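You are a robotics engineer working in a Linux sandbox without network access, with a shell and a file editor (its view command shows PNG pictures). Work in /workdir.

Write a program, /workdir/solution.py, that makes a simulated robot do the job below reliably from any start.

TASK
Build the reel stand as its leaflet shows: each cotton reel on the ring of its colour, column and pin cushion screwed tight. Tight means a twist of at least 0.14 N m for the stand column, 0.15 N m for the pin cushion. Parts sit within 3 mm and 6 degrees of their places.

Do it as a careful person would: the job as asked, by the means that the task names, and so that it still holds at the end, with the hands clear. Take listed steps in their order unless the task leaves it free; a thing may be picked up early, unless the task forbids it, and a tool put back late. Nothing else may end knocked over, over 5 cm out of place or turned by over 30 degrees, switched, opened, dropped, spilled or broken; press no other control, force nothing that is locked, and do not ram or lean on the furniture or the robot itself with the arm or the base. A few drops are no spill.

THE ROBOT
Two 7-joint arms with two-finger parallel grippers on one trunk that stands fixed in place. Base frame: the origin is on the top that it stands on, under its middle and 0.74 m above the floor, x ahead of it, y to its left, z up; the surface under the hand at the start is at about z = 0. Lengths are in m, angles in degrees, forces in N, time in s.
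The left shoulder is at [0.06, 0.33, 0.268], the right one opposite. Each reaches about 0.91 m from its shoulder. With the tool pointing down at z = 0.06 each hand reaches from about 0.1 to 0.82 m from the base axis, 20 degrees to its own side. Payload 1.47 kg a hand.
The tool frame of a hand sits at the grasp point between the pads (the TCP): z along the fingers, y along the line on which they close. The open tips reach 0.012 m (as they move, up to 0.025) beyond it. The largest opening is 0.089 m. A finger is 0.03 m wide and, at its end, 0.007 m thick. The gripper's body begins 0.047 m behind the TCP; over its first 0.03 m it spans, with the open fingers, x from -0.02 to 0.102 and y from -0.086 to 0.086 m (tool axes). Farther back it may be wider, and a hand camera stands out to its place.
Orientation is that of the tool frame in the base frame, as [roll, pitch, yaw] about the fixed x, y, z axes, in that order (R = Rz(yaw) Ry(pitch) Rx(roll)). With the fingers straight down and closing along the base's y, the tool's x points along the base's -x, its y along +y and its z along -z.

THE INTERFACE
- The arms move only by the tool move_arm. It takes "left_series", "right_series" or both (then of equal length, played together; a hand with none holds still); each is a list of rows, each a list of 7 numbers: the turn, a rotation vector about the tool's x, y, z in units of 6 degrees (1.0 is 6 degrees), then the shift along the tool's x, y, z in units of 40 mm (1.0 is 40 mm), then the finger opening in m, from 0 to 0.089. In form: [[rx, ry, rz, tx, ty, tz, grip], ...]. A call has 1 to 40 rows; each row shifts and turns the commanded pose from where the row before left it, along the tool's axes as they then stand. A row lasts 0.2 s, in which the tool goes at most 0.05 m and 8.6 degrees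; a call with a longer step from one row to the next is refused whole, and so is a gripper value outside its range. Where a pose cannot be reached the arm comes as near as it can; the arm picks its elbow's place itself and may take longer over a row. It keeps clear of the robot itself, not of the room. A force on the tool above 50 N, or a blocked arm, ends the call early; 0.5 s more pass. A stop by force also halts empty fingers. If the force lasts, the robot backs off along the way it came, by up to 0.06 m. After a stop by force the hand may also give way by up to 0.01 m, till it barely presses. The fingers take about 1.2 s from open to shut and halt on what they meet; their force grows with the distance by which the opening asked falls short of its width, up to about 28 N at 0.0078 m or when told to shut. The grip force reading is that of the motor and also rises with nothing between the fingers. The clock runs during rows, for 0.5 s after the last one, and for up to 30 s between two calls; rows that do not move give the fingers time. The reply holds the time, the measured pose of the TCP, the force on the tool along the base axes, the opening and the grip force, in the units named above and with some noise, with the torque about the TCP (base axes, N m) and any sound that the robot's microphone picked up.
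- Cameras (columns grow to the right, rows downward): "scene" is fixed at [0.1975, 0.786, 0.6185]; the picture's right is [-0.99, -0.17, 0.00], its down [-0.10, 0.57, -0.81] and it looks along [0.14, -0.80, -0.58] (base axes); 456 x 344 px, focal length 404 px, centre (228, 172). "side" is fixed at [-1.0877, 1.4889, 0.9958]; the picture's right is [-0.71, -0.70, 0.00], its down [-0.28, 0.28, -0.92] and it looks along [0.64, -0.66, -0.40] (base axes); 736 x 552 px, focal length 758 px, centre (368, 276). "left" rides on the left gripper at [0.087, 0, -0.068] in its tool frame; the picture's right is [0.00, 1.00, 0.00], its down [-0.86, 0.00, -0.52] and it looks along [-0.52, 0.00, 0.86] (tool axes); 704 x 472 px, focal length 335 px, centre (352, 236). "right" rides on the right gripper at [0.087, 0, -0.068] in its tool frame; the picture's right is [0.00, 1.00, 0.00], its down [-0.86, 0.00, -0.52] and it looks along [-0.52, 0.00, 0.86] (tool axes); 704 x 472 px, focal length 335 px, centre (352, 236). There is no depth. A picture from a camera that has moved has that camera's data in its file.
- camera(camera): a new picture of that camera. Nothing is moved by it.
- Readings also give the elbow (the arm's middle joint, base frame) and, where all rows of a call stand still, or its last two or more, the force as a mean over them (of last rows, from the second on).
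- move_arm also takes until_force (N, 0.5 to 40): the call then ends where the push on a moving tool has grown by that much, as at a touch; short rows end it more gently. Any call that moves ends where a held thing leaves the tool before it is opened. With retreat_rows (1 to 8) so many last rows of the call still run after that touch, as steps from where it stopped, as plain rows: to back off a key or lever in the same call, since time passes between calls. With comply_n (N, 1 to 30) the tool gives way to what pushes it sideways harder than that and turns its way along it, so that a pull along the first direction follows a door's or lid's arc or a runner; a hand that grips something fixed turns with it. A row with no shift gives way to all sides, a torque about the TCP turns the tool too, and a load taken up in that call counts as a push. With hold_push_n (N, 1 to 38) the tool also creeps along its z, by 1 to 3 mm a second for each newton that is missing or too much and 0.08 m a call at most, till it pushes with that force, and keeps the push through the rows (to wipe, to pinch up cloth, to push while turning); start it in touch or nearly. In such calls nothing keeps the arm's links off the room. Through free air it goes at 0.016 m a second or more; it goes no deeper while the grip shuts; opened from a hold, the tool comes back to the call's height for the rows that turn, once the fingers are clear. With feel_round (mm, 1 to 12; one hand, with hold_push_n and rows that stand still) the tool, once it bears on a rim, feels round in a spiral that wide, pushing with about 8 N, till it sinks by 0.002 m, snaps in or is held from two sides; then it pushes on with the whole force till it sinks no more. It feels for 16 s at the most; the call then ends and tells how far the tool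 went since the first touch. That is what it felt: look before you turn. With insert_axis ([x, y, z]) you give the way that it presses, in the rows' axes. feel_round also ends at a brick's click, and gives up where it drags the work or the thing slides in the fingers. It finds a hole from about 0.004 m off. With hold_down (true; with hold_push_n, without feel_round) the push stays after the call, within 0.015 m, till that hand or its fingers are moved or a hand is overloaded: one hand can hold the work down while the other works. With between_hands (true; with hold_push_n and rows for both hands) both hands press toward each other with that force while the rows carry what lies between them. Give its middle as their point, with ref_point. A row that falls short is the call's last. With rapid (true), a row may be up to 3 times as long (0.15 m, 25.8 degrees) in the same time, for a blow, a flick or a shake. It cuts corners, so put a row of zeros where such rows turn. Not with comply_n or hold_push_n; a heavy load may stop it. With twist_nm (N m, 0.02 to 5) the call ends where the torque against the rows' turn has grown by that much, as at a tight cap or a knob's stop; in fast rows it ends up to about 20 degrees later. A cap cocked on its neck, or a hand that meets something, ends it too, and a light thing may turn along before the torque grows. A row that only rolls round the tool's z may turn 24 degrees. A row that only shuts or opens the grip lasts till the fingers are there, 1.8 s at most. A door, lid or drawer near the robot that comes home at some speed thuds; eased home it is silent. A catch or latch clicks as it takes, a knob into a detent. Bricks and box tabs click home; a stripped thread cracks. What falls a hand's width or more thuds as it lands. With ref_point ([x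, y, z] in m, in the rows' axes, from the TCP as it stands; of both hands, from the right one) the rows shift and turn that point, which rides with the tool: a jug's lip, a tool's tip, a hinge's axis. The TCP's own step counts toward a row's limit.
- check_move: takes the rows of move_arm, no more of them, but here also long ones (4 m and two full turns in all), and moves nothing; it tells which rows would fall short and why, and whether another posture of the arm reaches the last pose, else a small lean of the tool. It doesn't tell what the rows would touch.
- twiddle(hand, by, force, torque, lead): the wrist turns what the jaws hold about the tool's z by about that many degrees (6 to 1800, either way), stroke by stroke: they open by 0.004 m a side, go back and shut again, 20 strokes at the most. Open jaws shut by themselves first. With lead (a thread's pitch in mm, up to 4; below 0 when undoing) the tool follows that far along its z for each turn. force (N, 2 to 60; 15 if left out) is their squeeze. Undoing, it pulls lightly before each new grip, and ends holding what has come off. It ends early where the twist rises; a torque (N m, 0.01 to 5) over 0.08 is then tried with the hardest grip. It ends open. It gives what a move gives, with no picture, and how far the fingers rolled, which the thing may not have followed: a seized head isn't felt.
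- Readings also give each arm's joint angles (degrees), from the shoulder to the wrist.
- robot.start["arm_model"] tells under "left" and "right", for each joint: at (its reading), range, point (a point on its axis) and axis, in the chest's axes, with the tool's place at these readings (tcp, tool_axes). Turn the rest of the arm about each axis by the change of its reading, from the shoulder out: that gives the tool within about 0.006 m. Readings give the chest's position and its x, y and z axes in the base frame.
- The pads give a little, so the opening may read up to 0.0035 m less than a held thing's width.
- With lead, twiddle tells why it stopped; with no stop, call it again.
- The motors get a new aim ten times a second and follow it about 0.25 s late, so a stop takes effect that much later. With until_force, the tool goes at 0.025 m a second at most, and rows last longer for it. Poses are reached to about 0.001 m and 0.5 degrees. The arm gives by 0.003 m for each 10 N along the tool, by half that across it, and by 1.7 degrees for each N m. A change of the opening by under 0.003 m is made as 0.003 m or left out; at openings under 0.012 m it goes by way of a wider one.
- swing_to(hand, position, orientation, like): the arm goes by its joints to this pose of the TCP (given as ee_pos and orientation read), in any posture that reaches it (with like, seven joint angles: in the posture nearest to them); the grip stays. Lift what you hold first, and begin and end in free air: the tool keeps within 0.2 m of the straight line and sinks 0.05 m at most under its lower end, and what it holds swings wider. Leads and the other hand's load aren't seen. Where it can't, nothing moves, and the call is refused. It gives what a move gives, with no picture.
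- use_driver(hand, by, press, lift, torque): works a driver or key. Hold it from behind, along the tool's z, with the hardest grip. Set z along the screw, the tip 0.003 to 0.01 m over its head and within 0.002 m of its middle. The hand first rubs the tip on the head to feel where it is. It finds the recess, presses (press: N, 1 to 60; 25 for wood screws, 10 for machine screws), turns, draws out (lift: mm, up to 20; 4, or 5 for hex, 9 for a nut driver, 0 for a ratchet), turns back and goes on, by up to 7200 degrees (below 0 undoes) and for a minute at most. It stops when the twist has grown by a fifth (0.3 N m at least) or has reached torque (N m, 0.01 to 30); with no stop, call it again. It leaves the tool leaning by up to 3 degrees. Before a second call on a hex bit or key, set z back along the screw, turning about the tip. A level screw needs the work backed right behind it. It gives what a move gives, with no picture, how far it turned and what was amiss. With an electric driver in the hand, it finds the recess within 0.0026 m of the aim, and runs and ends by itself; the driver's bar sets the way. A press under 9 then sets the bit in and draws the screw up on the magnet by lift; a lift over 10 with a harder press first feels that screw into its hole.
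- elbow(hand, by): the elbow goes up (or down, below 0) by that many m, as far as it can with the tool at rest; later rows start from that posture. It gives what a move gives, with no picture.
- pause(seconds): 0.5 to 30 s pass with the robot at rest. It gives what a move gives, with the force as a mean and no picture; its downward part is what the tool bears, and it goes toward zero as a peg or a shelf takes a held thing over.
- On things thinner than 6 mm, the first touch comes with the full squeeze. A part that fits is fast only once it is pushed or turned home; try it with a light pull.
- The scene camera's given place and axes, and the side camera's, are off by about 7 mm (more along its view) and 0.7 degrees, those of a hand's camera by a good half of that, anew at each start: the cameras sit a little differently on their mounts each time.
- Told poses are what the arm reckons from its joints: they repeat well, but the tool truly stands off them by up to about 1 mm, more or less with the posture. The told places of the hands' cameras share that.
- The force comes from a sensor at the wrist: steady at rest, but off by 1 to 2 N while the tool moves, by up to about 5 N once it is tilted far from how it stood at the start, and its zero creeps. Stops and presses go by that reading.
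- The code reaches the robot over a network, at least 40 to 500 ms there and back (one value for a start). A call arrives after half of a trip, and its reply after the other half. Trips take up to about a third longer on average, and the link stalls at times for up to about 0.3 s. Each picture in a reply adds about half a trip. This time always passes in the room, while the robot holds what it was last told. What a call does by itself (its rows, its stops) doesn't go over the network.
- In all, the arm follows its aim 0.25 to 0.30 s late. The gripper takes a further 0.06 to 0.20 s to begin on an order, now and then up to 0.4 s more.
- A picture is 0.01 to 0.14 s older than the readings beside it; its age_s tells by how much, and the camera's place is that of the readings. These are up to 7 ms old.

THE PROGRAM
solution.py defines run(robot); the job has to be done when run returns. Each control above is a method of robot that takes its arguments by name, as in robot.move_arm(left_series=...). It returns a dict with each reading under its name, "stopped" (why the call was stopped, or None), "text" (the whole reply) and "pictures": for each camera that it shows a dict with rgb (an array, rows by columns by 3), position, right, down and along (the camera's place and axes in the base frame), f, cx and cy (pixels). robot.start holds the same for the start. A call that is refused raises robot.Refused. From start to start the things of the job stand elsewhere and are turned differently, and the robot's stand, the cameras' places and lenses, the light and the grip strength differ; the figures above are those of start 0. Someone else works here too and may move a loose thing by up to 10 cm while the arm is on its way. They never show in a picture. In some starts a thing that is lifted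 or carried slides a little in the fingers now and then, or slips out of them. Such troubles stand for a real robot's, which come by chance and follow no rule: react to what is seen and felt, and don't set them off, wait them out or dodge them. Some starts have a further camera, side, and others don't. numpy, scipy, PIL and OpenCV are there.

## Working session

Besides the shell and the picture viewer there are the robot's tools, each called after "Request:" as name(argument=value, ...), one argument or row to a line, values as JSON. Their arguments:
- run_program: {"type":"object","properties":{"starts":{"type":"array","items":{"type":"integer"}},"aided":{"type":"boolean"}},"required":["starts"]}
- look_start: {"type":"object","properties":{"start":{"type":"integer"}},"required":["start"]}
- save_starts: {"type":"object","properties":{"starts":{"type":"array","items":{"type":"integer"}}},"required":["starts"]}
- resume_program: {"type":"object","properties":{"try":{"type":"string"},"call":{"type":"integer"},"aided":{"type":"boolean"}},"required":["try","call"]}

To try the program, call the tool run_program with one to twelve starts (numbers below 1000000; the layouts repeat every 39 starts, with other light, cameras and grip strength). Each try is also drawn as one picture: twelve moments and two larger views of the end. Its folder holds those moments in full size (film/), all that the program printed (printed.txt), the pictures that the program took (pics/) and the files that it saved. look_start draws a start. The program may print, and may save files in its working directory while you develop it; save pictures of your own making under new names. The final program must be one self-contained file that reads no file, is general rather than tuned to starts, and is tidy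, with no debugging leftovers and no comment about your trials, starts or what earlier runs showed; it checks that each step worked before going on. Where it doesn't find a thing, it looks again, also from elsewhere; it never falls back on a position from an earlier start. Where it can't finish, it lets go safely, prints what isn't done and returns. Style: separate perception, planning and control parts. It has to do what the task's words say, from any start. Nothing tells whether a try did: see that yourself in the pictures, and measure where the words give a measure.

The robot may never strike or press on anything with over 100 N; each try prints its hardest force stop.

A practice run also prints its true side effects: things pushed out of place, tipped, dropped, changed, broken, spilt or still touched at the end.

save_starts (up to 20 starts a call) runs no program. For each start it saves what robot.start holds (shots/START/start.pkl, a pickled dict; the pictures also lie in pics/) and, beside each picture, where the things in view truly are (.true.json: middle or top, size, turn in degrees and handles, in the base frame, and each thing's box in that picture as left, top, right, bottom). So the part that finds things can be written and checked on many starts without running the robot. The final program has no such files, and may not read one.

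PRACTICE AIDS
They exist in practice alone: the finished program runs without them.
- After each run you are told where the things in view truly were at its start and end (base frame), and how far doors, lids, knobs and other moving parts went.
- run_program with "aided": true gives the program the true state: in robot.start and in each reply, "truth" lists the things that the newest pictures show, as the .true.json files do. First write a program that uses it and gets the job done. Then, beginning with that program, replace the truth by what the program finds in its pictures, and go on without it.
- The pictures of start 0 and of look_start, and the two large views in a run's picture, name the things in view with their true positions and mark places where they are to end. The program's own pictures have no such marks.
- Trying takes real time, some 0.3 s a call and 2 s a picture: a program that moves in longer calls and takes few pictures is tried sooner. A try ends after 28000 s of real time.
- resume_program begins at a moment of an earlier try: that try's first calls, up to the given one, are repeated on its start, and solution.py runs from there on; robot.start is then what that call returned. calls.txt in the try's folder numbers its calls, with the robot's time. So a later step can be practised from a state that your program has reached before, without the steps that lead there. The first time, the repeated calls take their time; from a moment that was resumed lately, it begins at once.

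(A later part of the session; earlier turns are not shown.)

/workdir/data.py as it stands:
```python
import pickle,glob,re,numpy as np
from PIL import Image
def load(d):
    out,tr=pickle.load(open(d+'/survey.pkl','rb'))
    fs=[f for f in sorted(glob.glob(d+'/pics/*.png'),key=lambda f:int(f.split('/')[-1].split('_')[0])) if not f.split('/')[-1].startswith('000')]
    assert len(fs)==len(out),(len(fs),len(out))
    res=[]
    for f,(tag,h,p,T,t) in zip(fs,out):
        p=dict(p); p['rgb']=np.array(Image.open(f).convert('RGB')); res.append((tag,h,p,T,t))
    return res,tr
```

```bash
cd /workdir && cat exp/common.py exp/log.py lib.py dry.py
```

```text
# ---- development helpers
import pickle, json, re, time as _time, traceback
np.set_printoptions(precision=4, suppress=True, linewidth=160)
KINDS={'round stand foot':'foot','reel pin':'pin','cotton reel':'reel','steel thimble':'thimble','button dish':'dish','stand column':'column','pin cushion':'cushion'}
def note(arm):
    return [l for l in arm.reply['text'].split('\n') if not re.match(r'(left|right)[_ ]|chest|time',l)]
def true_part(t,azimuth=None):
    k=KINDS[t['name']]; c=np.array(t['centre'])
    az=t['yaw'] if azimuth is None else azimuth
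    a=heading(az)*np.sin(np.radians(t['tilt']))+UP*np.cos(np.radians(t['tilt']))
    R=axes_along(a,heading(t['yaw']+90))
    return Part(k,pose(c-a*t['size'][2]/2,R))
def true_scene(things):
    sc=Scene()
    sc.parts=[true_part(t) for t in things if t['name'] in KINDS]
    sc.foot=sc.all('foot')[0]; sc.parts.remove(sc.foot)
    pins=sorted(sc.all('pin'),key=lambda p:p.pose[1,3]); mid=pins[2].pose[:3,3]; d=unit(pins[-1].pose[:3,3]-pins[0].pose[:3,3])
    R=turn(UP,bearing(d)-90)
    sc.block=Box(pose([mid[0],mid[1],0.009],R),BLOCK_SIZE)
    sc.board=Box(pose(mid*[1,1,0]-R@[0.075,0.205,0],R),BOARD_SIZE)
    lf=[t for t in things if 'leaflet' in t['name']]
    if lf:
        R2=turn(UP,lf[0]['yaw']+90); sc.leaflet=Leaflet(pose(np.array(lf[0]['centre'])*[1,1,0]-R2@[0.0965,0,0],R2))
    else: sc.leaflet=Leaflet(pose(carry(sc.board.pose,[0.165,-0.03,0])))
    return sc
def scene_state(sc):
    return dict(board=sc.board and sc.board.pose,block=sc.block and sc.block.pose,leaflet=sc.leaflet and sc.leaflet.pose,foot=sc.foot and sc.foot.pose,parts=[(p.kind,p.pose,p.colour,p.fitted) for p in sc.parts])
def set_scene(sc,s):
    if s['board'] is not None: sc.board,sc.block,sc.leaflet,sc.foot=Box(s['board'],BOARD_SIZE),Box(s['block'],BLOCK_SIZE),Leaflet(s['leaflet']),Part('foot',s['foot'])
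    sc.parts[:]=[Part(*p) for p in s['parts']]
    return sc
# ---- development logging
_S=dict(n=0,truth=[],t=0,calls=0,lo=None)
def L(*a):
    with open('log.txt','a') as f: print('%5.0f c%d p%d'%(_S['t'],_S['calls'],_S['n']),*a,file=f)
def mm(v): return '('+','.join('%.1f'%(x*1000) for x in v)+')'
def terr(part,place=None):
    p=part if place is None else replace(part,pose=place)
    c=[t for t in _S['truth'] if KINDS.get(t['name'])==p.kind]
    if not c: return ''
    t=min(c,key=lambda t:np.linalg.norm(np.array(t['centre'])-p.middle))
    return 'err%s tilt %.0f/%.0f'%(mm(p.middle-t['centre']),p.tilt,t['tilt'])
def wrap(owner,name,after=None,before=None):
    g=globals(); f=getattr(owner,name) if owner else g[name]
    def w(*a,**k):
        if before: before(*a,**k)
        t=_time.process_time(); r=f(*a,**k); _S['dt']=_time.process_time()-t
        if after: after(r,*a,**k)
        return r
    if owner: setattr(owner,name,w)
    else: g[name]=w
def _ord(self,control,**k):
    _S['calls']+=1
    try: _ord0(self,control,**k)
    except Refusal as e:
        L('REFUSED',self.name,{x:(np.round(v,3).tolist() if x in('position','like') else '') for x,v in k.items()},str(e)[:200]); raise
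    _S['t']=self.reply['time']
    txt=[l for l in note(self) if l.strip() and not l.startswith('truth')]
    if self.stopped or len(txt)>0: L('  reply',self.name,[x for x in k if 'series' not in x],mm(self.pose[:3,3]),'op %.4f'%self.opening,'F',np.round(self.reply[self.name+'_ft_force'],1),' | '.join(txt)[:330])
_ord0=Arm._order; Arm._order=_ord
def _pic(self):
    r=self.robot.camera(camera=self.name); _S['calls']+=1; _S['truth']=r.get('truth',[]); return r['pictures'][self.name]
Arm.picture=_pic
def _look(v,lo,arm):
    v.n=_S['n']
    with open('views.pkl','ab') as f:
        pickle.dump(dict(n=_S['n'],hand=arm.name,tool=v.tool,opening=v.opening,mount=v.camera.mount,cast=v.camera.cast,hulls=v.robot_hulls,f=v.focal,c=v.centre,truth=_S['truth'],scene=scene_state(lo.scene),load=arm.load and (lo.scene.parts.index(arm.load) if arm.load in lo.scene.parts else -1),hold=arm.load and arm.grasp.hold,call=_S['calls'],joints=arm.joints),f)
    _S['n']+=1
wrap(Lookout,'look',_look)
def ns(views): return [v.n for v in views] if len(views)<5 else '%d..%d'%(views[0].n,views[-1].n)
wrap(None,'find_part',lambda r,views,sc,p,*a:L('find',p.name,ns(views),mm(carry(r[0],p.shape.middle)),'m %.2f'%r[1],terr(p,r[0]) if len(views)<5 else 'tilt %.0f'%replace(p,pose=r[0]).tilt))
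wrap(None,'find_on_mates',lambda r,views,sc,p:r[1]>0.2 and L('onmate',p.name,ns(views),'off',mm(carry(inverse(sc.seat(p)),carry(r[0],p.shape.middle))-p.shape.middle),'m %.2f'%r[1],terr(p,r[0])))
wrap(None,'find_in_hand',lambda r,view,p,hold:L('inhand',p.name,view.n,'shift',mm(carry(r[0],p.shape.middle)-carry(hold,p.shape.middle)),'ang %.1f'%angle_between(r[0][:3,2],hold[:3,2]),'m %.2f'%r[1],terr(p,view.tool@r[0]),'| before',terr(p,view.tool@hold)))
wrap(Lookout,'is_home',lambda r,lo,views,p:L('is_home',p.name,r))
wrap(Lookout,'confirm',lambda r,lo,arm,p:L('confirmed',p.name,terr(p),'m %.2f'%_S['pm']))
wrap(None,'polished',lambda r,*a:_S.update(pm=r[1]))
wrap(None,'fit_outline',lambda r,*a,**k:_S.update(fit=r))
wrap(Lookout,'read_foot',lambda r,lo,views,*a,**k:L('foot',ns(views),mm(lo.scene.foot.middle),'yaw %.1f'%bearing(lo.scene.foot.pose[:3,0]),'sup %.2f n %d'%(_S['fit'].support,_S['fit'].count),terr(lo.scene.foot),'MOVED' if r else ''))
wrap(Lookout,'calibrate',lambda r,lo,cam,far,close:L('calib',len(far),len(close),mm((cam.mount-CAMERA_MOUNT)[:3,3]),'%.2f deg'%separation(cam.mount,CAMERA_MOUNT)[1],'cast',cam.cast,terr(lo.scene.foot)))
for _n in ('find_board','find_block','find_leaflet','find_foot'): wrap(None,_n,lambda r,*a,_n=_n:L(_n,mm(r[0].pose[:3,3]),'%.0f'%bearing(r[0].pose[:3,0]),'m %.2f'%r[1]))
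wrap(Planner,'plan',lambda r,pl,p:L('PLAN',p.name,mm(p.middle),'t%.0f az%.0f'%(p.tilt,bearing(p.axis)),'->',r and (r.tilt,r.arm.name,'cost %.1f lean %.0f open %.3f'%(r.cost,r.grasp.lean,r.grasp.opening)),'dt %.0f'%_S['dt']))
wrap(Handler,'close_on',lambda r,h,arm,p,*a:L('gripped',p.name,'op %.4f'%arm.opening))
wrap(Handler,'press_home',lambda r,h,arm,f:L('press_home',r,'z over seat',mm(carry(inverse(h.scene.seat(arm.load)),(arm.pose@arm.grasp.hold)[:3,3]))))
wrap(Handler,'drag_foot',before=lambda h,s:L('DRAG',mm(s)))
wrap(Handler,'recover',before=lambda h:L('RECOVER',repr(sys.exc_info()[1]),[f.name for f in traceback.extract_tb(sys.exc_info()[2]) if f.name not in('w','attempt')]))
wrap(Lookout,'sweep',before=lambda lo:L('SWEEP'))
import sys
_run=run
def run(robot):
    try: _run(robot)
    except Exception:
        L(traceback.format_exc()); print(traceback.format_exc()[-900:])
    L('END cpu %.0f'%_time.process_time()); print('robot time %.0f calls %d pics %d cpu %.0f'%(_S['t'],_S['calls'],_S['n'],_time.process_time()))
import glob
for _f in sorted(glob.glob('/workdir/src/*.py'))+['/workdir/exp/common.py']: exec(compile(open(_f).read(),_f,'exec'))
from vis import save
from data import load
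def overlay(view,things,pad=12,size=360,outline=None,body=None):
    """crop around things[0] with its model edges"""
    E=[carry(t.pose,visible_edges(view,t,t.pose,outline or (foot_edges if t.kind=='foot' else turned_edges),()).points) for t in things]
    if not len(E[0]): return np.zeros((size,size,3),np.uint8)
    uv=view.project(E[0]); c=(uv.min(0)+uv.max(0))/2; r=(uv.max(0)-uv.min(0)).max()/2+pad; k=size/(2*r)
    M=np.array([[k,0,k*(r-c[0]+0.5)-0.5],[0,k,k*(r-c[1]+0.5)-0.5]])
    im=cv2.warpAffine(view.rgb,M,(size,size),flags=cv2.INTER_CUBIC)
    for e in E:
        for p in (view.project(e)-c+r)*k-0.5: cv2.circle(im,tuple(np.round(p*16).astype(int).tolist()),14,(0,255,255),-1,cv2.LINE_AA,4)
    return im
from PIL import Image
class Run:
    def __init__(s,d):
        s.d=glob.glob(f'/workdir/runs/{d}*')[0] if not d.startswith('/') else d; s.recs=[]
        with open(s.d+'/views.pkl','rb') as f:
            while True:
                try: s.recs.append(pickle.load(f))
                except EOFError: break
        s.pics=[p for p in sorted(glob.glob(s.d+'/pics/*.png')) if not p.split('/')[-1].startswith('000_')]
        s.cams={}
        for r in s.recs: s.cams[r['hand']]=Camera(r['mount'],r['cast'])
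    def view(s,n):
        r=s.recs[n]; v=View(dict(rgb=np.array(Image.open(s.pics[n]).convert('RGB')),f=r['f'],cx=r['c'][0],cy=r['c'][1]),s.cams[r['hand']],r['tool'],r['opening'],r['hulls']); v.n=n; v.truth=r['truth']; return v
    def scene(s,n): return set_scene(Scene(),s.recs[n]['scene'])
def terr(p,truth,place=None):
    p=p if place is None else replace(p,pose=place)
    c=[t for t in truth if KINDS.get(t['name'])==p.kind]
    if not c: return np.full(3,np.nan)
    t=min(c,key=lambda t:np.linalg.norm(np.array(t['centre'])-p.middle)); return (p.middle-t['centre'])*1000
import time, sys
from lib import *
import sys,time
START=pickle.load(open('shots/0/start.pkl','rb'))
class FakeRobot:
    class Refused(Exception): pass
    def __init__(s,st): s.start=st
N=dict(sw=0)
def f_move(self,*T,**o):
    for t in T:
        n=int(separation(self.aim,t)[0]/0.03)+1; a=self.aim
        for k in range(1,n+1):
            q,ok=self.kinematics.solve(between(a,t,k/n),self.joints[None],margin=0.02); self.joints=q[0]
        if not ok[0]: print('   MOVE SHORT',t[:3,3])
        self.aim=self.pose=t
    self.opening=self.grip if self.grip>0 else 0.03; self.stopped=None
    return True
def f_swing(self,t,q): self.joints=q; self.aim=self.pose=t; N['sw']+=1
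Arm.move=f_move; Arm.swing=f_swing; Arm.pause=lambda s,x=0:None; Arm.holding=property(lambda s:bool(s.load)); Arm.twiddle=lambda s,*a:(0,True)
Lookout.look=lambda s,a:None; Lookout.confirm=lambda *a:None; Lookout.is_home=lambda *a:True; Lookout.read_foot=lambda *a,**k:False
def rl(s,arm): arm.load.pose=arm.pose@arm.grasp.hold
Lookout.read_load=rl; Handler.recolour=lambda *a:False
def insp(s,part):
    v=[]
    for arm in s.arms_near(part): v+=s.close_views(arm,part.middle,2-len(v),[part])
    if len(v)<2: print('   only',len(v),'views of',part.name,part.middle)
    s.close_ups={part:v}; return True
Lookout.inspect=insp
def ph(s,arm,f): arm.move(arm.grasp.aligned(arm.aim,s.scene.seat(arm.load,f.thread))); return True
Handler.press_home=ph
_sd=Handler.set_down
def sd(s,arm,tilt):
    p=arm.load; _sd(s,arm,tilt); p.pose=rest_pose(p.shape,s.scene,p.middle,bearing(p.axis),tilt)
Handler.set_down=sd
_plan=Planner.plan
def plan(s,part):
    t=time.time(); p=_plan(s,part); t=time.time()-t
    if not p: print('   NO PLAN',part.name,part.middle,round(part.tilt),round(t,1))
    elif p.cost>7.5 or t>15 or (p.tilt is not None and part.tilt>25 and abs(p.tilt-part.tilt)<25): print('   plan',part.name,part.middle,round(part.tilt),'->',p.tilt,p.arm.name,'cost %.1f (g %.1f pick %.1f) lean %.0f t %.1f'%(p.cost,p.grasp.cost,p.reach.cost,p.grasp.lean,t))
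    return p
Planner.plan=plan
import json
def layout(k,rng):
    tr={}
    for f in glob.glob(f'shots/{k}/pics/*.true.json')+glob.glob(f'shots/{k}/*.true.json'):
        j=json.load(open(f)); j=j if isinstance(j,list) else j.get('things',j)
        for t in j: tr[(t['name'],tuple(t['centre']))]=t
    ts=true_scene(list(tr.values()))
    for p,c in zip(sorted(ts.all('pin'),key=lambda p:p.pose[1,3]),COLOURS): p.colour=c
    for p,c in zip(ts.all('reel'),COLOURS): p.colour=c
    if ts.foot.tilt>2: ts.foot.pose=pose(ts.foot.middle*[1,1,0]+[0.002,0,0.008],axes_along(turn(EY,-6)@UP,ts.foot.pose[:3,0]))
    for p in ts.parts:
        if p.tilt>3:
            m,best=p.middle,None
            for az in rng.permutation(72)*5:
                q=replace(p,pose=rest_pose(p.shape,ts,m,az,p.tilt)); pts=np.vstack([q.hull(),np.linspace(q.at(0),q.at(q.shape.height),8)])
                c=max(0,abs(q.middle[2]-m[2])-0.0015)+max(0,-min(o.distance(pts).min() for o in ts.things([p])))
                if best is None or c<best[0]-1e-4: best=(c,q.pose)
            p.pose=best[1]
    return ts
if __name__=='__main__':
  for k in map(int,sys.argv[1:]):
    t0=time.time(); N['sw']=0; ts=layout(k,np.random.default_rng(k)); b=Builder(FakeRobot(pickle.load(open(f'shots/{k}/start.pkl','rb')))); b.TRIES=2
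    set_scene(b.scene,scene_state(ts)); b.scene.parts.append(Part('peg',pose(),fitted=True)); b.scene.move_foot(b.scene.foot.pose)
    lo=b.lookout; print('layout',k,'shift',b.planner.foot_shift())
    lo.park(lo.arms['left']); lo.park(lo.arms['right']); lo.survey=lambda:None
    m=b.build(); b.clear_hands(); print('   missing',m[:2],'swings',N['sw'],'t',round(time.time()-t0),flush=True)
```

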